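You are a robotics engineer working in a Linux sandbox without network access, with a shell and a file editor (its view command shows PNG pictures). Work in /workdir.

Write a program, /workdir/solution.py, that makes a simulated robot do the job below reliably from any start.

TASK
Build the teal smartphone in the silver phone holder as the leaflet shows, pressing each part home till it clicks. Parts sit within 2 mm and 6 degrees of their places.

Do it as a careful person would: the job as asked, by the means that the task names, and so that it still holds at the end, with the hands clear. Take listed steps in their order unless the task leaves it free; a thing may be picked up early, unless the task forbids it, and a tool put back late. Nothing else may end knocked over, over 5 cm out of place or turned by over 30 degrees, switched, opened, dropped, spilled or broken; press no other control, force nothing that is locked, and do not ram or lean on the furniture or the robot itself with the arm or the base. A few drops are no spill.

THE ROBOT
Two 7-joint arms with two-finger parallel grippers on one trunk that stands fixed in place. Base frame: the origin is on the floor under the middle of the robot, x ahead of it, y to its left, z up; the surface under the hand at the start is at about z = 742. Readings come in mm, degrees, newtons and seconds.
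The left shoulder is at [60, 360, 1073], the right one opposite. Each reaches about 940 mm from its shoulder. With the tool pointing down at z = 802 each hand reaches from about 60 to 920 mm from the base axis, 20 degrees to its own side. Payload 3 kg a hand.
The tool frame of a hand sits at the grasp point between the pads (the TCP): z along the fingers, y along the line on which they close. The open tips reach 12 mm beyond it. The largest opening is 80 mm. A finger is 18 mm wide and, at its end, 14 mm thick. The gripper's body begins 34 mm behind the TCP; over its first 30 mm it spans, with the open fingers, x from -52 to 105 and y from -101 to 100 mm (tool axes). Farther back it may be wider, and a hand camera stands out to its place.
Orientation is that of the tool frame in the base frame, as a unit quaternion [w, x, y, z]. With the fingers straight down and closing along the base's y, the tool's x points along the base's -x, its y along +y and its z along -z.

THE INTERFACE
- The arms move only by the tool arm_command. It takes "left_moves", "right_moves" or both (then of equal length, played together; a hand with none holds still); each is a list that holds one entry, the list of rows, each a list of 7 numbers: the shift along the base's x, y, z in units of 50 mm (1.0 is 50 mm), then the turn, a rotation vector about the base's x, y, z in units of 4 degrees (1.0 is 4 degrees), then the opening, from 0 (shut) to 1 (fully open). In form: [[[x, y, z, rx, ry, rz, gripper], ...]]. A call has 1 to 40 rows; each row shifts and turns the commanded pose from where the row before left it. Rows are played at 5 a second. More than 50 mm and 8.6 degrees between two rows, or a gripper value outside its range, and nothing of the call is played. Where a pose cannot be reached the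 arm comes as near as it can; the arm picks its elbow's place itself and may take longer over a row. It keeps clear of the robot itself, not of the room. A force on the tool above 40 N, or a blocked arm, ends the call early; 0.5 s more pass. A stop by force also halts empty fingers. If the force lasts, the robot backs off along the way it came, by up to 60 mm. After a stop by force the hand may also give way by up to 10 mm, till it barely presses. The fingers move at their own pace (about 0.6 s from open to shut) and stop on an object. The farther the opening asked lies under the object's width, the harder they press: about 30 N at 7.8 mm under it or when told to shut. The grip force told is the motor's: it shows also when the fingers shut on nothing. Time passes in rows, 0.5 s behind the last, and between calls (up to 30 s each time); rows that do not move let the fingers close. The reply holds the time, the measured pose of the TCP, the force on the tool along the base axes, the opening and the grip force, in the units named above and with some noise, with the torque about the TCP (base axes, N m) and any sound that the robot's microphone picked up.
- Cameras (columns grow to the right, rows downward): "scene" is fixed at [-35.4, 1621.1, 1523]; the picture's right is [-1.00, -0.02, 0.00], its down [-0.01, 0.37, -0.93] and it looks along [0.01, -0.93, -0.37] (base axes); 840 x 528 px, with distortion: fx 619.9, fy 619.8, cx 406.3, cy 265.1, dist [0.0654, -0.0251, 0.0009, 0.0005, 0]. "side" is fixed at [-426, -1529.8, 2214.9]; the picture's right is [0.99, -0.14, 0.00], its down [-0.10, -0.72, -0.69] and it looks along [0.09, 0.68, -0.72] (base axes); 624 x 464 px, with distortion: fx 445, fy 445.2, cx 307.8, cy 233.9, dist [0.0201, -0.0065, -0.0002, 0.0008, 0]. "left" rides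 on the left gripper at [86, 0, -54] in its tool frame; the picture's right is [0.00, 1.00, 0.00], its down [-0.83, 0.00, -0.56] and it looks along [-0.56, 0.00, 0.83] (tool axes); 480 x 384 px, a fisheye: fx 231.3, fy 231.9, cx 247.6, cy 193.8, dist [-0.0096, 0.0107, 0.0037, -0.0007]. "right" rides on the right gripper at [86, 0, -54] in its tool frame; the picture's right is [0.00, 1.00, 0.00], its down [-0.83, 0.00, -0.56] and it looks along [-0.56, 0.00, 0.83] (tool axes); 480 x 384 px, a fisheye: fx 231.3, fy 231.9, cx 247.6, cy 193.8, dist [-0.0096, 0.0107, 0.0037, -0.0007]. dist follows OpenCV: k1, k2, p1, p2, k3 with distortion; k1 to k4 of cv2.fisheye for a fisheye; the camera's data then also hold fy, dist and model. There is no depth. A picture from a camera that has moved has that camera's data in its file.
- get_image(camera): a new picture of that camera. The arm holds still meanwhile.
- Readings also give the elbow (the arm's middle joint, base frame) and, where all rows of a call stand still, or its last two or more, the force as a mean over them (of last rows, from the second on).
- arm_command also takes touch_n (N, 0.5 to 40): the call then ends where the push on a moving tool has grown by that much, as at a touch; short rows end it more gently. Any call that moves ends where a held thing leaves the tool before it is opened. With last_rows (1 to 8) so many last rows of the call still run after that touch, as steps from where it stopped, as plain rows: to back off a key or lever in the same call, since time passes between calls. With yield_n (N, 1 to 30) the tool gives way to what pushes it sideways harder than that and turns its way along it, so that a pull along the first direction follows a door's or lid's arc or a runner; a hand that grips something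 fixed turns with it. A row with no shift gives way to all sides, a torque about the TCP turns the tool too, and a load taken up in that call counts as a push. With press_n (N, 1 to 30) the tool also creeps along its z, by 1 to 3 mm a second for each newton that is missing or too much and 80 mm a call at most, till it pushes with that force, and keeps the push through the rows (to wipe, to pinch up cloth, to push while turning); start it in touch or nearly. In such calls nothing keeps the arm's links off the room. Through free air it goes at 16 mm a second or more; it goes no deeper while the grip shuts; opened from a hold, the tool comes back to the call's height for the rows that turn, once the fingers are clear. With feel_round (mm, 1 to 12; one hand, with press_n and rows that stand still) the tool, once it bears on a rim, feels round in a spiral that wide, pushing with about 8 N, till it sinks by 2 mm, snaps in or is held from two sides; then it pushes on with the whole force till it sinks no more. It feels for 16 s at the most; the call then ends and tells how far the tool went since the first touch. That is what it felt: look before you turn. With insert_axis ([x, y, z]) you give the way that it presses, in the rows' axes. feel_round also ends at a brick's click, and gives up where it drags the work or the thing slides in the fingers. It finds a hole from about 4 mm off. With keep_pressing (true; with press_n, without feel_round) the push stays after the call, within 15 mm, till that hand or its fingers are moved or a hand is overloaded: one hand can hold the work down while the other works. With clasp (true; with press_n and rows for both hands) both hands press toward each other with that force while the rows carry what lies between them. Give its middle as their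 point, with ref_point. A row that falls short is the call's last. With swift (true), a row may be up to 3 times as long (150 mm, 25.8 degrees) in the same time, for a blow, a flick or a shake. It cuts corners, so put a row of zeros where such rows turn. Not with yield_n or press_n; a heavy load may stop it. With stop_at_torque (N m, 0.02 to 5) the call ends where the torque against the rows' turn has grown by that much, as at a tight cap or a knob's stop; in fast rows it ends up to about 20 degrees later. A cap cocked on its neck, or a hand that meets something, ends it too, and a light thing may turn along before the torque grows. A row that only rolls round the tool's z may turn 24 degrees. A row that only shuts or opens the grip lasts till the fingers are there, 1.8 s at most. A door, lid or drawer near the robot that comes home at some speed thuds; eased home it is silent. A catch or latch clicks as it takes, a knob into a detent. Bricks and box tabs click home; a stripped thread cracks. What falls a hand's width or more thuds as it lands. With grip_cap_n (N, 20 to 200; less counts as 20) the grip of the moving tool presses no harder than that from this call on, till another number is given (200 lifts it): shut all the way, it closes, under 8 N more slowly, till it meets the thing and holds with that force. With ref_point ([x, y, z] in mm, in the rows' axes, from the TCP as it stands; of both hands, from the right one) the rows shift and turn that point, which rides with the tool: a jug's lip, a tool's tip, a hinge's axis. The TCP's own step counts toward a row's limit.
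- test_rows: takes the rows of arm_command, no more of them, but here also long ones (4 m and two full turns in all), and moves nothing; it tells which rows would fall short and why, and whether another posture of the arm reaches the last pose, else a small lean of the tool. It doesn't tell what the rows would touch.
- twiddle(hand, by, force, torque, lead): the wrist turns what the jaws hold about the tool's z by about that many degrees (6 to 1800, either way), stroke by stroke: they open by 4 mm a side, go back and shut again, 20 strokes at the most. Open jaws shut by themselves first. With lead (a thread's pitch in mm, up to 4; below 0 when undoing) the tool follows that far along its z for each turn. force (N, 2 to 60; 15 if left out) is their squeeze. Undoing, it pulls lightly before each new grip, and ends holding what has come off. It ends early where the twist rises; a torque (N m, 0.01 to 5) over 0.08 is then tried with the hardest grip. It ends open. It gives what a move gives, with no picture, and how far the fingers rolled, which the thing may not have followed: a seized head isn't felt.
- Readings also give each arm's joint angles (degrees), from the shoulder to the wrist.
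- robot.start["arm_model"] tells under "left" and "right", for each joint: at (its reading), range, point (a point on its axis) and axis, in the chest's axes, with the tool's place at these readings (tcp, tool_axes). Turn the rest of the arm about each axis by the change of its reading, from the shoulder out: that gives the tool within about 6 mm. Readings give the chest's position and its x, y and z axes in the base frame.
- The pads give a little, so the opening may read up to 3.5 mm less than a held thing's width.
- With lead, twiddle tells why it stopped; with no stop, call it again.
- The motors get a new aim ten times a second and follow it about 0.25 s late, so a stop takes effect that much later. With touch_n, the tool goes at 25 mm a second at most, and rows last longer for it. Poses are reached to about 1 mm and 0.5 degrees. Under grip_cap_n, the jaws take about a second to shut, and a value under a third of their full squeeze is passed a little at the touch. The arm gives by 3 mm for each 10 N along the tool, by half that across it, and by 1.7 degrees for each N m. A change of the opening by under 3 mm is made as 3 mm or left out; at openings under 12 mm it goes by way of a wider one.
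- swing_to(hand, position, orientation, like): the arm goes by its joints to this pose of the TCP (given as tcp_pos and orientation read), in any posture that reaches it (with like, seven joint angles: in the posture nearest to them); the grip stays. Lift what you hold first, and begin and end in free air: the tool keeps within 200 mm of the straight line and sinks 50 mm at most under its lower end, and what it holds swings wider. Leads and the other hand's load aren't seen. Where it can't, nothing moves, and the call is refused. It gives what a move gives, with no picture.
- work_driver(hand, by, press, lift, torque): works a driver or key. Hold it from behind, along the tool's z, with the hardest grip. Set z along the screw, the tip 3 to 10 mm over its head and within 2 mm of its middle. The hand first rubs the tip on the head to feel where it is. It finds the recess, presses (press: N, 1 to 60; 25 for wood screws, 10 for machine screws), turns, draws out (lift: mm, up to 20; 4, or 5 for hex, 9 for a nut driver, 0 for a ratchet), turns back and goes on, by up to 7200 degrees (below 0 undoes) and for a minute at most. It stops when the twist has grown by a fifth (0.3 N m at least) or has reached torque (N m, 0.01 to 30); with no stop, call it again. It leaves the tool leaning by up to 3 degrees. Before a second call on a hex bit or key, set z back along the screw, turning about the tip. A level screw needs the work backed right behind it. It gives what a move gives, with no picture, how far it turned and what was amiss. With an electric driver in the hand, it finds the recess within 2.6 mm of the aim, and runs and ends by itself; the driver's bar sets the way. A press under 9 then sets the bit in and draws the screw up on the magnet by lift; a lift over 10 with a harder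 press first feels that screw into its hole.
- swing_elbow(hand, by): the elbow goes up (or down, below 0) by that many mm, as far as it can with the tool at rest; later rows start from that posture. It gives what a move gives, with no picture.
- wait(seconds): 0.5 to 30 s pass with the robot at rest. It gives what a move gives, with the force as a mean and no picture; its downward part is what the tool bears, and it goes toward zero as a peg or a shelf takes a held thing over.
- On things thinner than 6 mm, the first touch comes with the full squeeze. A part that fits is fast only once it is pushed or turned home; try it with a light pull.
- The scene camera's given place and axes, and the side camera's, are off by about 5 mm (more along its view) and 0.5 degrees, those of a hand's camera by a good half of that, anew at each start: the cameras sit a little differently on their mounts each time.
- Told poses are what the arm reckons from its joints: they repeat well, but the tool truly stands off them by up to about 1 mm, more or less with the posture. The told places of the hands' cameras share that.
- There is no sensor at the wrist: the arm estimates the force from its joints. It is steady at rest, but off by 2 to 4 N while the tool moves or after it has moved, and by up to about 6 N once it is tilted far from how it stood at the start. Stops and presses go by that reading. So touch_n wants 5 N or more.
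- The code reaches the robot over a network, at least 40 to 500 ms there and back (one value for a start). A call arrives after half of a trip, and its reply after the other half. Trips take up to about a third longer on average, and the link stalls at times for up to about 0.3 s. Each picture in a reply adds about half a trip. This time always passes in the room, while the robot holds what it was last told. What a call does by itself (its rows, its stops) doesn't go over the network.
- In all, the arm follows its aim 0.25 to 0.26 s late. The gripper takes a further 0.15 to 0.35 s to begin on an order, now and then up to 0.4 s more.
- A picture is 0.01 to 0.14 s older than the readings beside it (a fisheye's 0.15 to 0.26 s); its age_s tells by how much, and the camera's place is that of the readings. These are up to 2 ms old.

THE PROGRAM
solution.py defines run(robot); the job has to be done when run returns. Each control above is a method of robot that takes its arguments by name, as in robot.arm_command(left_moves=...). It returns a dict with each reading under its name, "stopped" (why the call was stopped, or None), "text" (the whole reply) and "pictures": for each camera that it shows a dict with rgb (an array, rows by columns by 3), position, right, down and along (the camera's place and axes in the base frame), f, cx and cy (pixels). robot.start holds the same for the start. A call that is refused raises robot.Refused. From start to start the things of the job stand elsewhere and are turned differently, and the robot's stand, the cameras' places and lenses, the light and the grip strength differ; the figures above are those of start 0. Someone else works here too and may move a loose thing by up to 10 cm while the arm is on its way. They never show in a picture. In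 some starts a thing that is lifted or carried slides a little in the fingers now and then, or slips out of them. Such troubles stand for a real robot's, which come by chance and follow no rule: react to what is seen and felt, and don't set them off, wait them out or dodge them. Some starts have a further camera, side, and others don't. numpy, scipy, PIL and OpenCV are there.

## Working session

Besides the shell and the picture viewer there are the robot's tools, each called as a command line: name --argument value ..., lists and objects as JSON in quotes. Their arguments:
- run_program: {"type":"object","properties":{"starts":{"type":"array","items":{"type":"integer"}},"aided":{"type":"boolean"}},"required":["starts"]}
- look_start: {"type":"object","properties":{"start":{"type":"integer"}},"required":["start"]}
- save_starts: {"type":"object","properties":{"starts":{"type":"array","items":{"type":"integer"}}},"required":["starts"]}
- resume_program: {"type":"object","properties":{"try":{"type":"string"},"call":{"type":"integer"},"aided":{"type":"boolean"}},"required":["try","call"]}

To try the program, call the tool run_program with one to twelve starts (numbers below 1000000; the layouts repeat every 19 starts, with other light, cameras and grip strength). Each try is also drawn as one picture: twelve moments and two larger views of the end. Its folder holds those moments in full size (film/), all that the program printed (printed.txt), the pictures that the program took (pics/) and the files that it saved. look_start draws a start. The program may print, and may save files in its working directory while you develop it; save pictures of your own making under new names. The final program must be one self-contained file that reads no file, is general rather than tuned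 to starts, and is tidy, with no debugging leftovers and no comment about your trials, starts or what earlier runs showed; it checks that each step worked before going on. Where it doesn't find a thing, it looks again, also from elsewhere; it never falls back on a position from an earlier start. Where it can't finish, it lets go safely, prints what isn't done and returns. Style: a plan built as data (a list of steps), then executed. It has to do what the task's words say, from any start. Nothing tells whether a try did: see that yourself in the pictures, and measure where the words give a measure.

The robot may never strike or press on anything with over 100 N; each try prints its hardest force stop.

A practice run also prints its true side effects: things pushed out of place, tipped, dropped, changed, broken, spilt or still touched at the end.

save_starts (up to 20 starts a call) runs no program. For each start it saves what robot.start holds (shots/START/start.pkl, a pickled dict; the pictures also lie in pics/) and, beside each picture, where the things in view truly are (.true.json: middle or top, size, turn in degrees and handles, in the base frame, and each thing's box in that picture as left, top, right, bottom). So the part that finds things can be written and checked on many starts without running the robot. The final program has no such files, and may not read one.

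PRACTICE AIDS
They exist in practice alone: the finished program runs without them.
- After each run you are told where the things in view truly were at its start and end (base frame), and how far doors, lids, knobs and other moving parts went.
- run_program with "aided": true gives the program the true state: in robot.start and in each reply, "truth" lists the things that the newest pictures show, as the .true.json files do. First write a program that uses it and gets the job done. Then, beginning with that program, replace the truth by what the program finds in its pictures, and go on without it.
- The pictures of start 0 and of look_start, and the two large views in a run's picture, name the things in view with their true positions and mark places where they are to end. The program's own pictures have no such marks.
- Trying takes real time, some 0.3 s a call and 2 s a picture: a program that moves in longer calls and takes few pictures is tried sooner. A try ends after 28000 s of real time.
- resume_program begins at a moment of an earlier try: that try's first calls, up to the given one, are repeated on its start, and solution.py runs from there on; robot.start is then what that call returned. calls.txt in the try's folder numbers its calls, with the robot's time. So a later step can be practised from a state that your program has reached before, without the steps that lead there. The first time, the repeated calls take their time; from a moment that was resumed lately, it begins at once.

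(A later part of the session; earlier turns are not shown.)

```bash
cd /workdir/dev; wc -l src/*; cat src/a_head.py src/b_geom.py src/c_parts.py
```

```text
   20 src/a_head.py
  162 src/b_geom.py
  186 src/c_parts.py
  248 src/d_fit.py
  216 src/e_search.py
  175 src/f_hand.py
  346 src/g_bench.py
  356 src/h_builder.py
 1709 total
"""Builds the teal smartphone in its holder, part by part, as the leaflet shows.

Every thing is described as a few coloured prisms. Its pose comes from drawing that
description into the hand cameras' pictures and fitting it to them. Each part is picked,
laid on its socket, checked there, and pressed with the fingertips till it is heard to snap.

Units are mm, degrees and newtons; poses are 4 x 4 matrices. A hand's pose has its origin
between the fingertips, z up the hand, y along the closing line and x away from its camera.
"""
import contextlib
import copy
import itertools
from collections import Counter, namedtuple
from dataclasses import dataclass, field

import cv2
import numpy as np
from numpy.linalg import inv as inverse
from scipy.optimize import least_squares, linprog
from scipy.spatial.transform import Rotation


# ---------------------------------------------------------------- poses

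def pose(x=0.0, y=0.0, z=0.0, yaw=0.0):
    c, s = np.cos(np.radians(yaw)), np.sin(np.radians(yaw))
    return np.array([[c, -s, 0, x], [s, c, 0, y], [0, 0, 1, z], [0, 0, 0, 1]], float)


def rigid(rotation, position=(0, 0, 0)):
    result = np.eye(4)
    result[:3, :3], result[:3, 3] = rotation, position
    return result


def turn(vector):
    return Rotation.from_rotvec(vector, degrees=True).as_matrix()


def nudged(frame, twist):
    """Shifts a frame and turns it about its own origin, both in its parent's axes."""
    return rigid(turn(twist[3:]) @ frame[:3, :3], frame[:3, 3] + twist[:3])


def twist_between(start, end):
    rotation = Rotation.from_matrix(end[:3, :3] @ start[:3, :3].T)
    return np.r_[end[:3, 3] - start[:3, 3], rotation.as_rotvec(degrees=True)]


def apply(frame, points):
    return np.asarray(points, float) @ frame[:3, :3].T + frame[:3, 3]


def yaw_of(frame):
    return np.degrees(np.arctan2(frame[1, 0] - frame[0, 1], frame[0, 0] + frame[1, 1]))


def tilt_of(frame):
    return np.degrees(np.arccos(np.clip(frame[2, 2], -1, 1)))


def levelled(frame):
    return pose(*frame[:3, 3], yaw_of(frame))


def raised(frame, height):
    return pose(z=height) @ frame


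def at_height(frame, z):
    return raised(frame, z - frame[2, 3])


def apart(one, other):
    """Distance of two frames, seen from above."""
    return float(np.hypot(*(one[:2, 3] - other[:2, 3])))


def wrapped(angle):
    return (angle + 180) % 360 - 180


def grid(xs, ys, zs):
    return np.stack(np.meshgrid(xs, ys, zs, indexing="ij"), axis=-1).reshape(-1, 3).astype(float)


# ---------------------------------------------------------------- shapes

Prism = namedtuple("Prism", "colour outline bottom top hole")


def rect(width, length, x=0.0, y=0.0, radius=0.0):
    """A rectangle's outline, counter-clockwise, with rounded corners."""
    points = []
    for quarter, (sx, sy) in enumerate([(1, 1), (-1, 1), (-1, -1), (1, -1)]):
        for angle in np.radians(90 * quarter + np.linspace(0, 90, min(4, int(radius + 1.5)))):
            points.append([x + sx * (width / 2 - radius) + radius * np.cos(angle),
                           y + sy * (length / 2 - radius) + radius * np.sin(angle)])
    return np.array(points)


def disc(diameter, x=0.0, y=0.0):
    angles = np.linspace(0, 2 * np.pi, 20 if diameter > 7 else 12, endpoint=False)
    return np.c_[x + diameter / 2 * np.cos(angles), y + diameter / 2 * np.sin(angles)]


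def solid(colour, outline, bottom, top, hole=None):
    return Prism(colour, np.asarray(outline, float), bottom, top, hole)


def mark(colour, outline, z, hole=None):
    return solid(colour, outline, z, z, hole)


def subdivided(outline, longest=18.0):
    """Adds points along long edges, which the fisheye bends."""
    ends = np.roll(outline, -1, axis=0)
    return np.concatenate([np.linspace(a, b, int(np.linalg.norm(b - a) / longest) + 1, endpoint=False)
                           for a, b in zip(outline, ends)])


def bounds(outline):
    """Middle and half size of the box round an outline."""
    low, high = outline.min(axis=0), outline.max(axis=0)
    return np.r_[low + high, high - low] / 2


class Shape:
    """Upright prisms, cut into layers that can be painted from the bottom up."""

    def __init__(self, prisms):
        levels = {p.top for p in prisms} | set(np.arange(2.0, 20.0, 2.0))
        self.lids, lid_points, walls, self.wall_faces = [], [], [], []
        for prism in prisms:
            rings = [subdivided(prism.outline)] + ([] if prism.hole is None else [subdivided(prism.hole[::-1])])
            spans = []
            for ring in rings:
                first = sum(map(len, lid_points))
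                spans.append(slice(first, first + len(ring)))
                lid_points.append(np.c_[ring, np.full(len(ring), prism.top)])
            self.lids.append((prism.top, prism.colour, spans))
            cuts = sorted({prism.bottom} | {z for z in levels if prism.bottom < z <= prism.top})
            for ring, (low, high) in itertools.product(rings, zip(cuts, cuts[1:])):
                for a, b in zip(ring, np.roll(ring, -1, axis=0)):
                    facing = round(np.arctan2(a[0] - b[0], b[1] - a[1]) / (np.pi / 2))
                    walls.append([[*a, low], [*b, low], [*b, high], [*a, high]])
                    self.wall_faces.append(((low + high) / 2, prism.colour, facing))
        self.lid_points, self.walls = np.concatenate(lid_points), np.array(walls)
        self.points = np.concatenate([self.lid_points, self.walls[:, 0]])
        self.height = self.points[:, 2].max()
        self.radius = np.linalg.norm(self.points[:, :2], axis=1).max()
        half = bounds(self.points[:, :2])[2:] - 1
        self.underside = grid(*(np.linspace(-h, h, int(h / 1.5) + 2) for h in half), [0])
        self.blocks = np.array([[*bounds(p.outline), p.top, *([0, 0] if p.hole is None else bounds(p.hole)[2:])]
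                                for p in prisms if p.top > p.bottom])

    def strokes(self, project, eye, size):
        """The faces turned to the eye that fall on a canvas: height, order, colour, facing and pixels."""
        along, sight = self.walls[:, 1] - self.walls[:, 0], eye - self.walls[:, :2].mean(axis=1)
        front = np.flatnonzero(along[:, 1] * sight[:, 0] > along[:, 0] * sight[:, 1])
        quads, lids = project(self.walls[front]), project(self.lid_points)
        shown = ((quads.max(axis=1) > 0) & (quads.min(axis=1) < size)).all(axis=1)
        quads, lids = np.round(quads * 16).astype(np.int32), np.round(lids * 16).astype(np.int32)
        distance = np.linalg.norm(sight[:, :2], axis=1)
        for index, quad in zip(front[shown], quads[shown]):
            height, colour, facing = self.wall_faces[index]
            yield height, -distance[index], colour, facing, [quad]
        for order, (height, colour, spans) in enumerate(self.lids):
            yield height, order, colour, None, [lids[span] for span in spans]

    def sideways(self, points):
        """How far each point, in the shape's own axes, lies beside each of its blocks."""
        offset = np.abs(points[:, None, :2] - self.blocks[:, :2])
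        in_hole = np.where(self.blocks[:, 5] > 0, (self.blocks[:, 5:] - offset).min(axis=2), -np.inf)
        return np.maximum((offset - self.blocks[:, 2:4]).max(axis=2), in_hole)

    def tops(self, points):
        return np.where(self.sideways(points) < 0, self.blocks[:, 4], 0).max(axis=1)

    def gaps(self, points):
        """How far the points stay from the shape. Room above it counts double."""
        return np.maximum(self.sideways(points), 2 * (points[:, None, 2] - self.blocks[:, 4])).min(axis=1)


# ---------------------------------------------------------------- the things of the job

COLOURS = dict(
    ground=(140, 135, 110), silver=(140, 148, 148), steel=(130, 138, 135), white=(188, 193, 180), screw=(170, 175, 180),
    frame=(98, 105, 108), rim=(102, 110, 110), foil=(52, 56, 55), text=(105, 110, 108), label=(115, 103, 50),
    black=(27, 30, 28), rubber=(40, 44, 44), plastic=(38, 40, 39), glass=(24, 28, 31), lens=(41, 55, 92),
    yellow=(180, 152, 40), gold=(175, 148, 48), brass=(148, 125, 58), amber=(112, 82, 36), copper=(145, 95, 58),
    red=(138, 48, 34), green=(46, 80, 55), teal=(42, 120, 125), blue=(48, 63, 95), cobalt=(44, 70, 120))
SIDE_SHADE = 0.45
BOARD_TOP, RIM_TOP = 1.3, 2.55
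PAD_TOP, FRAME_FLOOR, COVER_TOP, RING_FLOOR = 14.0, 3.3, 10.0, 10.5

# Where a part is gripped and pressed: middle, size, the lowest and highest point for the fingertips,
# and the hand's yaws that close on it (0 closes along the part's y).
Handle = namedtuple("Handle", "x y width length low top yaws")


@dataclass(eq=False)
class Part:
    """A kind of thing. A small one also knows how it looks when it lies upside down or on a side."""
    name: str
    shape: Shape
    handle: Handle = None
    symmetry: int = 1
    overturned: tuple = ()

    @property
    def small(self):
        return self.shape.radius < 15

    def likes(self, frame):
        """All poses in which the part looks and fits as in this one."""
        return [frame @ pose(yaw=360 * k / self.symmetry) for k in range(self.symmetry)]


@dataclass(eq=False)
class Thing:
    """A part at a pose, with the holds that have failed on it there. While it is not sure which part it is,
    the merits tell how well each kind of part explains its pictures."""
    part: Part
    pose: np.ndarray
    merits: dict = field(default_factory=dict)
    fumbles: list = field(default_factory=list)

    def points(self):
        return apply(self.pose, self.part.shape.points)

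    def gaps(self, points):
        return self.part.shape.gaps(apply(inverse(self.pose), points))

    def tops(self, points):
        """How high it stands under each point."""
        local = apply(inverse(self.pose), points)
        local[:, 2] = self.part.shape.tops(local)
        return np.where(local[:, 2] > 0, apply(self.pose, local)[:, 2], 0)


def plain(name, colour, outline, height, symmetry):
    """A small part that shows no marks. It rolls over best when it is gripped across its x."""
    handle = Handle(0, 0, *2 * bounds(outline)[2:], 1.3, height, 90 + np.arange(0, 360, 360 / symmetry))
    return Part(name, Shape([solid(colour, outline, 0, height)]), handle, symmetry)


def small_part(name, colour, outline, height, marks, yaws, symmetry):
    """A prism with marks on its top."""
    width, length = 2 * bounds(outline)[2:]
    prisms = [solid(colour, outline, 0, height)] + [mark(c, o, height) for c, o in marks]
    upside_down = plain(name, colour, outline if width >= length else outline[::-1, ::-1], height, symmetry)
    on_a_side = [plain(name, colour, rect(a, height), b, 2) for a, b in [(width, length), (length, width)][:1 + (symmetry == 2)]]
    return Part(name, Shape(prisms), Handle(0, 0, width, length, 1.3, height, yaws), symmetry, (upside_down, *on_a_side))


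def module(name, colour, width, length, height, *marks):
    return small_part(name, colour, rect(width, length, radius=0.8), height, marks, (0, 90), 4 if width == length else 2)


def button(name, colour, diameter, height, *marks):
    return small_part(name, colour, disc(diameter), height, marks, (0,), 24)


def socket(colour, width, length, x, y):
    return solid(colour, rect(width + 2.5, length + 2.5, x, y), BOARD_TOP, RIM_TOP, rect(width + 0.95, length + 0.95, x, y))


def vents(spacing):
    return [("black", disc(1.1, x, y)) for x in (-spacing, spacing) for y in (-4, 0, 4)]


def holder_prisms():
    prisms = [solid("silver", rect(93.7, 179.2, radius=7.2), 1.3, 8.45), solid("rubber", rect(43.6, 111.2), 8.45, PAD_TOP),
              mark("yellow", [[-11, 76.8], [11, 76.8], [0, 87.7]], 8.45)]
    for sx, sy in itertools.product((-1, 1), repeat=2):
        prisms += [solid("black", rect(4.84, 23.84, sx * 32.86, sy * 63.18), 8.45, 17.8),
                   solid("black", rect(17, 4.84, sx * 21.94, sy * 72.68), 8.45, 17.8),
                   solid("screw", disc(6.5, sx * 40.6, sy * 83.65), 8.45, 10.8)]
    return prisms


def frame_prisms():
    outline = rect(60, 140, radius=7.7)
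    return [solid("glass", outline, 0, 1.7), solid("frame", outline, 1.7, FRAME_FLOOR),
            solid("rim", rect(56.25, 136.1, radius=5.7), FRAME_FLOOR, 5.6, rect(53.8, 133.7, radius=4.7)),
            *[solid("rim", rect(53.8, 0.7, 0, y), FRAME_FLOOR, 4.6) for y in (-42.4, 14.1, 57.85)],
            *[solid("rim", rect(0.7, 8.7, x, 62.5), FRAME_FLOOR, 4.6) for x in (-8.55, 8.55)],
            *[solid("gold", rect(10, 5.8, x, 62.4), FRAME_FLOOR, 3.9) for x in (-16, 16)],
            mark("foil", rect(44, 46, 0, -13.8, 2.5), FRAME_FLOOR), mark("copper", rect(30, 12, 0, 27.9, 1.5), FRAME_FLOOR)]


def cover_prisms():
    prisms = [solid("teal", rect(60, 140, radius=7.8), 0, COVER_TOP),
              solid("teal", disc(17.6, 0, 16), COVER_TOP, 11.65, disc(15.8, 0, 16))]
    for x in (-16, 0, 16):
        prisms += [solid("steel", disc(14.8, x, 46.7), COVER_TOP, 11.65, disc(12.5, x, 46.7)),
                   mark("plastic", disc(8.8, x, 46.7), COVER_TOP)]
    return prisms


HOLDER = Part("phone holder", Shape(holder_prisms()))
REST = Part("board rest", Shape([solid("black", rect(270, 28.6), 0, 4),
                                 *[solid("rubber", rect(270, 7.5, 0, y), 4, 11) for y in (-10.55, 10.55)]]), symmetry=2)
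LEAFLET = Part("leaflet", Shape([solid("white", rect(310, 420, 155, 0), -3, 0)]))
FRAME = Part("phone frame", Shape(frame_prisms()), Handle(0, 0, 60, 140, 1.3, 3.3, (90, 270)))
COVER = Part("back cover", Shape(cover_prisms()), Handle(0, -4, 60, 130, 3, COVER_TOP, (90, 270)))
CHARGING_BOARD = Part("charging board", Shape([
    solid("blue", rect(52.5, 23.1, radius=4), 0, BOARD_TOP), socket("black", 17, 15, -14.45, 0),
    socket("black", 8, 14, 9.63, 0), socket("black", 7, 13, 20.1, 0),
    solid("silver", rect(7.5, 12.4, 0, -4.4), BOARD_TOP, 5.4)]), Handle(0, -4.4, 7.5, 12.4, 3.1, 5.4, (0, 90, 180, 270)))
MAIN_BOARD = Part("main board", Shape([
    solid("green", rect(52.8, 41.4, radius=2.5), 0, BOARD_TOP), socket("black", 13, 13, -16, 10.5),
    socket("black", 11, 11, 0, 10.5), socket("black", 11, 14, 16, 10.5), socket("steel", 16, 14, -15.6, -10.4),
    socket("steel", 13, 14, 16, -10.4), solid("silver", rect(10, 14, 0.5, -10), BOARD_TOP, 6),
    mark("rubber", rect(6.8, 5.9, 0.5, -11.9), 6)]), Handle(0.5, -10, 10, 14, 3.2, 6, (0, 90, 180, 270)))
BATTERY = Part("battery", Shape([
    solid("plastic", rect(52, 54, radius=2), 0, 6), mark("yellow", rect(52, 9.7, 0, 22.15, 1), 6),
    mark("text", rect(8, 8, 0, -20), 6), mark("text", rect(33, 4.5, 0, 8.5), 6),
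    mark("label", rect(29, 4, 0, -10.3), 6)]), Handle(0, 0, 52, 54, 1.8, 6, (90, 270)))
EARPIECE = module("earpiece", "white", 15, 7.4, 6, ("black", rect(10.75, 3.6, radius=1.2)))
RADIO_SHIELD = module("radio shield", "steel", 13, 14, 4.1, *vents(3.5))
PROCESSOR_SHIELD = module("processor shield", "copper", 16, 14, 4.1, *vents(5))
MAIN_CAMERA = module("main camera", "plastic", 13, 13, 6.8, ("steel", disc(9.6)), ("glass", disc(6.5)), ("lens", disc(3.2)))
WIDE_CAMERA = module("wide camera", "brass", 11, 11, 6.15, ("black", disc(9.3)), ("lens", disc(3)))
ZOOM_CAMERA = module("zoom camera", "cobalt", 11, 14, 6.75, ("black", disc(9.3)), ("lens", disc(3)))
LOUDSPEAKER = module("loudspeaker", "plastic", 17, 15, 6.05,
                     ("silver", rect(13.2, 11.2, radius=2.5)), ("plastic", rect(10.2, 8.2, radius=1.5)))
VIBRATION_UNIT = module("vibration unit", "steel", 8, 14, 4.9, ("amber", rect(5, 8, radius=0.8)))
HEADPHONE_PORT = module("headphone port", "red", 7, 13, 5.4, *[("gold", rect(4, 1.55, 0, y)) for y in (-4, 0, 4)])
LENS_CAP = button("lens cap", "black", 12, 3.8, ("steel", disc(11.2)), ("glass", disc(7.6)), ("lens", disc(3.5)))
READER = button("fingerprint reader", "white", 15, 3.7, ("brass", disc(12)), ("white", disc(11)))

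LARGE_PARTS = (COVER, FRAME, REST, MAIN_BOARD, BATTERY, CHARGING_BOARD)
SMALL_PARTS = (EARPIECE, RADIO_SHIELD, PROCESSOR_SHIELD, MAIN_CAMERA, WIDE_CAMERA, ZOOM_CAMERA, LOUDSPEAKER,
               VIBRATION_UNIT, HEADPHONE_PORT, LENS_CAP, READER)


# ---------------------------------------------------------------- the plan

# A part goes to a place on its parent. With a brace, one fingertip holds the phone down at that
# point of the parent while the other presses: a press beyond the holder's pad would tip it.
Step = namedtuple("Step", "part parent place snaps brace", defaults=(True, None))


def build_plan():
    """The leaflet's panels in order. Within a panel, parts that need more finger room come first."""
    return [
        Step(FRAME, HOLDER, pose(0, 0, PAD_TOP), snaps=False),
        Step(CHARGING_BOARD, FRAME, pose(0, -54.65, FRAME_FLOOR)),
        Step(MAIN_BOARD, FRAME, pose(0, 36, FRAME_FLOOR)),
        Step(EARPIECE, FRAME, pose(0, 62.5, FRAME_FLOOR), brace=(0, 24)),
        Step(RADIO_SHIELD, MAIN_BOARD, pose(16, -10.4, BOARD_TOP)),
        Step(PROCESSOR_SHIELD, MAIN_BOARD, pose(-15.6, -10.4, BOARD_TOP)),
        Step(WIDE_CAMERA, MAIN_BOARD, pose(0, 10.5, BOARD_TOP)),
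        Step(MAIN_CAMERA, MAIN_BOARD, pose(-16, 10.5, BOARD_TOP)),
        Step(ZOOM_CAMERA, MAIN_BOARD, pose(16, 10.5, BOARD_TOP)),
        Step(LOUDSPEAKER, CHARGING_BOARD, pose(-14.45, 0, BOARD_TOP)),
        Step(VIBRATION_UNIT, CHARGING_BOARD, pose(9.63, 0, BOARD_TOP)),
        Step(HEADPHONE_PORT, CHARGING_BOARD, pose(20.1, 0, BOARD_TOP)),
        Step(BATTERY, FRAME, pose(0, -14.15, FRAME_FLOOR)),
        Step(COVER, FRAME, pose(0, 0, FRAME_FLOOR)),
        *[Step(LENS_CAP, COVER, pose(x, 46.7, RING_FLOOR)) for x in (0, -16, 16)],
        Step(READER, COVER, pose(0, 16, RING_FLOOR)),
    ]


STOCK = Counter(step.part.name for step in build_plan())
```

```bash
cd /workdir/dev; cat src/g_bench.py
```

```text
# ---------------------------------------------------------------- what lies where

PROUD = 1.2
IN_PLACE = 1.3


class Bench:
    """The holder, the leaflet, the mat's outline, the parts built so far and the things that lie loose.
    The upset part is one that may have turned over in a mishap."""

    def __init__(self, holder, leaflet):
        self.holder, self.leaflet, self.mat = holder, leaflet, None
        self.built, self.loose, self.upset = [], [], None

    def things(self, but=None):
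        return [thing for thing in (self.holder, *self.built, *self.loose) if thing is not but]

    def backdrop(self, but=None):
        """The things that others may lie on or be seen against."""
        return [thing for thing in self.things(but) if thing in self.built or not thing.part.small]

    def seat(self, step):
        return next(thing for thing in self.things() if thing.part is step.parent).pose @ step.place

    def offset(self, step, thing):
        """How far the thing is from the step's seat, its turn included."""
        lever = 0.5 * thing.part.shape.radius * (thing.part.symmetry < 5)
        misses = [twist_between(seat, thing.pose) for seat in thing.part.likes(self.seat(step))]
        return min(np.hypot(np.hypot(*miss[:2]), lever * np.radians(miss[5])) for miss in misses)

    def build(self, step):
        """Notes that the step's part is home."""
        seat = self.seat(step)
        self.loose = [thing for thing in self.loose if thing.part.name != step.part.name or apart(thing.pose, seat) > 5]
        self.built.append(Thing(step.part, seat))
        self.upset = None

    def inside_mat(self, point):
        return cv2.pointPolygonTest(self.mat, tuple(map(float, point[:2])), True)

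    def on_mat(self, thing):
        return self.inside_mat(thing.pose[:3, 3]) > 8

    def lying_on(self, base, but):
        return [thing for thing in self.loose if thing not in (base, but) and thing.pose[2, 3] > base.pose[2, 3] + 1.5
                and base.tops(apply(thing.pose, thing.part.shape.underside)).any()]

    def lacks(self, part, among=None):
        """Whether there must be one more such part than there are among some things, or among all that are known."""
        return sum(thing.part.name == part.name for thing in (self.things() if among is None else among)) < STOCK[part.name]

    def looks(self, part):
        """All the ways in which such a part may show."""
        return (self.upset, *self.upset.overturned) if self.upset and self.upset.name == part.name else (part,)

    def kinds(self):
        """All that a small loose thing may be."""
        return [look for part in SMALL_PARTS if self.lacks(part, self.built) for look in self.looks(part)]

    def likeliest(self, part):
        """The loose thing that is known to be that part, or else the one that looks most like it."""
        def odds(thing):
            own = [sighting.merit for look, sighting in thing.merits.items() if look.name == part.name]
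            return 2 * max(own) - thing.merits[thing.part].merit if own else 0

        sure = [thing for thing in self.loose if thing.part.name == part.name and not thing.merits]
        unsure = [thing for thing in self.loose if odds(thing) > LEAST_MERIT / 2]
        if sure:
            return min(sure, key=lambda thing: apart(thing.pose, self.holder.pose))
        return max(unsure, key=odds, default=None)

    def chart(self, views, z, pixel):
        return Chart(views, pose(*self.holder.pose[:2, 3] + (30, 0), z), 620, 1000, pixel)

    def seek(self, chart, part):
        """Adds the part where the chart shows it best, on the mat or on other things."""
        for look in self.looks(part):
            known = self.things() if part.small else self.backdrop()
            sightings = [sighting for sighting in chart.sightings(look, known) if self.inside_mat(sighting.pose[:3, 3]) > -30]
            found = [(lying_pose(chart.views, look, sighting.pose, known), sighting) for sighting in sightings[:4 if part.small else 2]]
            found = [Sighting(lying.merit + 3 * sighting.merit, lying.pose) for lying, sighting in found
                     if not part.small or lying.merit > 0 and not self.built_at(part, lying.pose)]
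            if found:
                self.loose.append(Thing(look, max(found, key=merit_of).pose))

    def built_at(self, part, frame):
        return any(thing.part.name == part.name and apart(thing.pose, frame) < 5 for thing in self.built)

    def gather(self, views, around=None):
        """Adds the small things that the views show on the mat, everywhere or round one pose, and that are new."""
        views = [view.without([self.leaflet, *self.backdrop()], 3) for view in views]
        chart = self.chart(views, TABLE + 3, 1.5) if around is None else Chart(views, pose(*around[:2, 3], TABLE + 3), 150, 150, 1.5)
        for spot in chart.specks():
            frame = pose(*spot[:2], TABLE)
            known = any(thing.part.small and apart(thing.pose, frame) < 9 for thing in self.loose)
            near = best_views(views, Thing(MAIN_CAMERA, frame))
            if near and not known and self.inside_mat(spot) > -25 and self.leaflet.gaps(spot[None])[0] > 0:
                thing = identify(near, frame, self.kinds())
                if thing.merits[thing.part].merit > LEAST_MERIT:
                    self.loose.append(thing)

    def sight_phone(self, views, loose):
        """Refits the holder with the phone in it, and then the phone, which has a little play there."""
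        views = [view.without([loose], 2) for view in views]
        group = [self.holder, *self.built]
        self.holder, *self.built = carried(group, fit(views, group, (2, 2, FIXED, FIXED, FIXED, 1), softens=(1.5, 0.0)).pose)
        if self.built:
            found = fit(views, self.built, (0.4, 0.4, FIXED, FIXED, FIXED, 0.3), [self.holder], (0.0,), raised(self.holder.pose, PAD_TOP))
            self.built = carried(self.built, found.pose)

    def measure(self, views, thing):
        """Settles what a loose thing is and how it lies, from two close views. Tells whether it is there at all."""
        if self.holder.gaps(thing.pose[None, :3, 3] * (1, 1, 0))[0] < 0:
            self.sight_phone(views, thing)
        others = self.backdrop(thing)
        if thing.merits:
            found = identify([view.without([self.leaflet, *others], 3) for view in views], thing.pose, self.kinds())
            thing.part, thing.pose, thing.merits = found.part, found.pose, {}
        part, looks = thing.part, self.looks(thing.part)
        tilt = FIXED if part.small or tilt_of(thing.pose) < 1 else 4
        starts = [thing if look is part else turned(views, look, thing.pose, others, surroundings(part, thing.pose)) for look in looks]
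        starts += [Thing(start.part, start.pose @ pose(yaw=90)) for start in starts if part.small and start.part.symmetry == 2]
        fits = [Thing(start.part, fit(views, [start], (4, 4, 1.5, tilt, tilt, 8), others).pose) for start in starts]
        focus = np.concatenate([surroundings(one.part, one.pose) for one in fits])
        merits = [judged(views, [one], others, focus).merit for one in fits]
        merit, best = max(merits), fits[np.argmax(merits)]
        thing.part, thing.pose = best.part, best.pose
        if merit < max(LEAST_MERIT, judged(views, others, (), focus).merit + LEAST_GAIN) or buried(part, thing.pose, others):
            self.loose.remove(thing)
        elif part.small:
            thing.pose = at_height(thing.pose, TABLE) if thing.pose[2, 3] < TABLE + 2.5 else thing.pose
            self.loose = [one for one in self.loose if one is thing or not one.part.small or apart(one.pose, thing.pose) > 5]
        self.gather(views, thing.pose)
        return thing in self.loose


# ---------------------------------------------------------------- where the hands go

HOVER, CLOSE_SURVEY, SURVEY, OVERVIEW = TABLE + 45, TABLE + 100, TABLE + 145, TABLE + 310
BODY_ROOM, BODY_LEEWAY, PICK_ROOM, SEAT_ROOM = 25.0, 8.0, 2.5, 1.6
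RELEASE, NARROWEST = 3.5, 12.5
SHIFTS = (0, -1, 1, -2, 2, -3.2, 3.2, -4.5, 4.5)
LEANS, LOWEST_TIP, LEAST_BITE, LEAN_INSET = (-8, 8, -16, 16, -24, 24), 0.4, 1.4, 2.2
ROLL_FROM, ROLL_TO, ROLL_SWEEP, ROLL_ROOM = 45, -24, 135.0, 4.5

# The hold is the hand's pose in the part's axes, the width that of the part between the fingers, and the
# play how much narrower it may get by turning between them. The landing is how it will be turned on its seat.
Grip = namedtuple("Grip", "cost hold width play opening landing", defaults=(None, None))


def cost_of(grip):
    return grip.cost if grip else np.inf


def clearance(frames, points, things):
    """For each pose of a hand, how far its points stay from the things and the table."""
    frames = np.asarray(frames)
    placed = (points @ frames[:, :3, :3].transpose(0, 2, 1) + frames[:, None, :3, 3]).reshape(-1, 3)
    gaps = 2 * (placed[:, 2] - TABLE) + PICK_ROOM
    for thing in things:
        shape, local = thing.part.shape, apply(inverse(thing.pose), placed)
        near = (np.hypot(local[:, 0], local[:, 1]) < shape.radius + BODY_ROOM) & (local[:, 2] < shape.height + BODY_ROOM)
        gaps[near] = np.minimum(gaps[near], shape.gaps(local[near]))
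    return gaps.reshape(len(frames), -1).min(axis=1)


def finger_ends(thing, grip):
    """The corners of the open fingers' ends when they are about to take the thing."""
    reach = grip.width / 2 + 4 + FINGER_THICKNESS
    return apply(thing.pose @ grip.hold, grid((-FINGER_HALF, FINGER_HALF), (-reach, reach), [0]))


def holds(part, yaws, shifts, tips, leans=(0,)):
    """The ways to hold a part. A leaning hand holds it near the fingertips' lower edge."""
    handle, grips = part.handle, []
    for yaw, shift, tip, lean in itertools.product(yaws, shifts, tips, leans):
        inset, edge = np.sign(lean) * np.array([LEAN_INSET, FINGER_HALF])
        hold = pose(handle.x, handle.y, tip, yaw) @ pose(x=shift + inset) @ rigid(turn([0, lean, 0])) @ pose(x=-edge)
        across = np.abs(hold[:2, 1])
        width = handle.width if part.symmetry > 4 else float(across @ (handle.width, handle.length))
        play = width - (handle.width, handle.length)[across.argmax()]
        grips.append(Grip(0.12 * abs(shift) + 0.5 * (tip - tips[0]) + 0.15 * abs(lean) + 0.5 * play, hold, width, play))
    return grips


def bites(part, grip):
    """Whether both pads cover enough of the faces or corners that they would close on."""
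    handle = part.handle
    rim = subdivided(disc(handle.width) if part.symmetry > 4 else rect(handle.width, handle.length), 1.0)
    x, y, z = apply(inverse(grip.hold), np.c_[rim + (handle.x, handle.y), np.full(len(rim), handle.top - LEAST_BITE)]).T
    covered = (np.abs(x) < FINGER_HALF - 0.5) & (z > 0)
    return all(covered[touched].sum() >= min(touched.sum(), 5) for touched in (y > y.max() - 0.15, y < y.min() + 0.15))


class Planner:
    """Chooses poses and ways for the hands that keep clear of the things on the bench."""

    def __init__(self, bench):
        self.bench = bench

    def room(self, frames):
        return clearance([at_height(frame, max(frame[2, 3], HOVER)) for frame in frames], BODY, [self.bench.leaflet]).min()

    def drawn_back(self, frame, distance):
        return pose(*-distance * levelled(self.bench.leaflet.pose)[:2, 0]) @ frame

    def way(self, hand, target):
        """Waypoints to above a target: up and across, as far in front of the leaflet as need be."""
        height = max(hand.aim[2, 3], target[2, 3], HOVER)
        up, over = (hand.within_reach(at_height(frame, height)) for frame in (hand.aim, target))
        least = min(BODY_ROOM, self.room([up, over]) - 2)
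        for back in range(0, 280, 40):
            way = [up, *(hand.within_reach(self.drawn_back(frame, back)) for frame in (up, over)), over]
            if self.room([frame for start, end in zip(way, way[1:]) for frame in hand.line(start, end, 20)]) > least:
                break
        return [*way, at_height(target, max(target[2, 3], HOVER))]

    def station(self, hand, frame):
        """The frame, brought within easy reach and drawn back from the leaflet as far as the hand needs."""
        frame = hand.within_reach(frame)
        while self.room([frame]) < BODY_ROOM:
            frame = self.drawn_back(frame, 5)
        return frame

    def close_stations(self, hand, thing):
        """Two poses above a thing, a quarter turn apart."""
        x, y, z = thing.pose[:3, 3]
        stations = [self.station(hand, hand.posed(x, y, max(HOVER, z + 35), wrist)) for wrist in range(-120, 121, 30)]
        return min([*zip(stations, stations[3:]), *zip(stations[3:], stations)],
                   key=lambda pair: sum(apart(one, thing.pose) for one in pair) + 0.05 * abs(hand.wrist(pair[0]) - hand.wrist(hand.aim)))

    def hindrance(self, hand, frames, openings, things, wanted, leeway=0.0):
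        """What speaks against each pose: strain, and too little room for the gripper's body or, at each of
        the openings, for its fingers. The body's outline is generous, and the leeway may cut into it."""
        things = [self.bench.leaflet, *things]
        fingers = np.min([clearance(frames, finger_points(opening), things) for opening in openings], axis=0)
        body = clearance(frames, BODY, things)
        cost = 2 * np.maximum(wanted - fingers, 0) + 0.1 * np.maximum(BODY_ROOM - body, 0) + 2 * np.maximum(-body, 0)
        return np.where((fingers > 0.1) & (body > -leeway), cost + [hand.strain(frame) for frame in frames], np.inf)

    def taking(self, hand, thing, grips, leeway=0.0):
        """The cheapest of the grips for taking the thing where it lies, with the opening for that, or None."""
        def fumbled(grip):
            return any(abs(grip.hold[:3, 1] @ hold[:3, 1]) > 0.98 and apart(grip.hold, hold) < 2 for hold in thing.fumbles)

        grips = [grip for grip in grips if not fumbled(grip)]
        if not grips:
            return None
        frames, widths = thing.pose @ np.array([grip.hold for grip in grips]), np.array([grip.width for grip in grips])
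        openings = np.maximum(widths + [[8], [4]], NARROWEST)
        costs = np.array([self.hindrance(hand, frames, (widths, opening), self.bench.things(thing), PICK_ROOM, leeway) + penalty
                          for penalty, opening in enumerate(openings)])
        return min((grip._replace(cost=grip.cost + cost.min(), opening=opening[cost.argmin()])
                    for grip, cost, opening in zip(grips, costs.T, openings.T) if np.isfinite(cost.min())), key=cost_of, default=None)

    def seating_grip(self, hand, thing, step):
        """The best grip with which the hand can both take the thing and lay it well on its seat, or None."""
        part, turns = thing.part, np.array(thing.part.likes(np.eye(4)))
        tips = np.arange(part.handle.low, max(part.handle.top - 2, part.handle.low + 0.1), 0.8)
        seats, grips = raised(self.bench.seat(step), PROUD * step.snaps) @ turns, []
        for grip in holds(part, part.handle.yaws, SHIFTS, tips):
            openings = grip.width, max(grip.width + RELEASE, NARROWEST)
            costs = self.hindrance(hand, seats @ grip.hold, openings, self.bench.things(thing), SEAT_ROOM)
            grips += [grip._replace(cost=grip.cost + costs.min(), hold=like @ grip.hold, landing=turns[costs.argmin()] @ inverse(like))
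                      for like in turns]
        least = min(map(cost_of, grips))
        return self.taking(hand, thing, [grip for grip in grips if grip.cost < least + 1.5])

    def any_grip(self, hand, thing):
        """The best grip for just moving the thing elsewhere, or None."""
        part, handle = thing.part, thing.part.handle
        shifts = np.linspace(-1, 1, 5) * max(6, 0.35 * handle.length)
        tips, yaws = np.arange(LOWEST_TIP if part.small else handle.low, handle.top - 1.4, 1.3), range(0, 360, 15)
        if not part.small:
            grips = [grip for grip in holds(part, yaws[::6], shifts, tips, (0, -8, 8)) if grip.width < FULL_OPENING - 8]
        elif thing.pose[2, 3] > TABLE:
            grips = holds(part, yaws, shifts, tips, (0, *LEANS))
        elif self.bench.on_mat(thing):
            grips = holds(part, yaws, shifts, [handle.low]) + holds(part, yaws, shifts, [LOWEST_TIP], LEANS)
        else:
            grips = [grip._replace(cost=grip.cost + 0.3 * max(-2, *map(self.bench.inside_mat, finger_ends(thing, grip))))
                     for grip in holds(part, yaws, shifts, [LOWEST_TIP])]
        return self.taking(hand, thing, [grip for grip in grips if bites(part, grip)], BODY_LEEWAY)

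    def rolling_grip(self, hand, thing):
        """The best grip for rolling an overturned thing over, or None. The hand leans far away from its shoulder."""
        grips = holds(thing.part, thing.part.handle.yaws, [-LEAN_INSET], [LOWEST_TIP], [ROLL_FROM])
        return self.taking(hand, thing, [grip for grip in grips if abs(hand.wrist(thing.pose @ grip.hold) + WRIST_MIDDLE) < 95])

    def spots(self, hands, near):
        """Spots on the table that the hands reach from any side, the nearest first."""
        spots = grid(np.arange(-200, 200, 20), np.arange(-400, 400, 20), [0]) + (*self.bench.holder.pose[:2, 3], TABLE)
        spots = [pose(*spot) for spot in spots if abs(spot[1]) < ARM_ACROSS - 30]
        spots = [spot for spot in spots if all(hand.stretch(spot) < ARM_REACH - 50 for hand in hands)]
        spots = [spot for spot in spots if self.room([spot @ pose(yaw=yaw) for yaw in range(0, 360, 45)]) > BODY_ROOM]
        return sorted(spots, key=lambda spot: apart(spot, near))

    def rolling_sweep(self, hand):
        """Start and end of a low sweep over bare mat, for the hand leaning the other way."""
        lean = rigid(turn([0, ROLL_TO, 0]))
        lowest = apply(lean, np.r_[apply(inverse(hand.grip.hold), hand.load.part.shape.points), finger_points(0)])[:, 2].min()
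        height = ROLL_ROOM - lowest
        things = [self.bench.leaflet, *self.bench.things(hand.load)]
        for spot, wrist in itertools.product(self.spots([hand], hand.pose), (45, 0, 90)):
            middle = hand.posed(*spot[:2, 3], TABLE + height, wrist)
            frames = [middle @ pose(x=x) @ lean for x in np.linspace(0.5, -0.5, 9) * ROLL_SWEEP]
            strip = apply(middle, grid(np.linspace(-0.8, 0.6, 18) * ROLL_SWEEP, np.linspace(-35, 35, 8), [-height]))
            if (min(map(self.bench.inside_mat, strip[::3])) > 15 and all(thing.gaps(strip).min() > 5 for thing in things)
                    and clearance(frames, BODY, things).min() > 8
                    and all(hand.strain(frame) < 1 and hand.stretch(frame) > ARM_EASY + 30 for frame in frames)):
                return frames[0], frames[-1]
        raise Setback("the mat has no free stretch")

    def free_spot(self, hands, hand):
        """A pose for the hand on bare mat nearby, where any hand can grip its load again from any side."""
        hold = hand.grip.hold
        points = np.r_[finger_points(hand.width + 20), np.c_[disc(50), np.zeros(20)],
                       apply(inverse(hold), hand.load.part.shape.underside[::3])]
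        spots, lean = self.spots(hands, hand.pose), inverse(levelled(hold)) @ hold
        for room in (20, 8):
            for spot, wrist in itertools.product(spots, (45, -45, 0, 90)):
                frame = hand.posed(*spot[:2, 3], TABLE + hold[2, 3], wrist) @ lean
                flat = apply(frame, points) * (1, 1, 0) + (0, 0, TABLE)
                if (min(map(self.bench.inside_mat, flat[::5])) > room and np.isfinite(hand.strain(frame))
                        and all(thing.gaps(flat).min() > room for thing in self.bench.things(hand.load))):
                    return frame
        raise Setback("the mat has no free spot")

    def press_pose(self, hand, step, thing):
        """The hand's pose with its fingertips on the part when that is home, and their opening."""
        handle, seat = step.part.handle, self.bench.seat(step)
        top = seat @ pose(handle.x, handle.y, handle.top)
        if step.brace:
            span = step.place[1, 3] - step.brace[1]
            options, opening = [(0, 0, -span / 2, yaw) for yaw in (0, 180)], span - FINGER_THICKNESS
        else:
            shifts = itertools.product(np.arange(-4.5, 5, 1.5), np.arange(-9, 10, 1.5), (0, 90, 180, 270))
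            options, opening = [(0.1 * abs(x) + 0.07 * abs(y), *apply(pose(yaw=yaw), [x, y, 0])[:2], yaw) for x, y, yaw in shifts], 0
        frames = [top @ pose(x, y, 0, yaw) for _, x, y, yaw in options]
        things = [Thing(step.part, raised(seat, -1)), *self.bench.things(thing)]
        costs = self.hindrance(hand, [raised(frame, 0.2) for frame in frames], (opening,), things, SEAT_ROOM) + [one[0] for one in options]
        if not np.isfinite(costs.min()):
            raise Setback("there is no room to press it")
        return frames[costs.argmin()], opening
```

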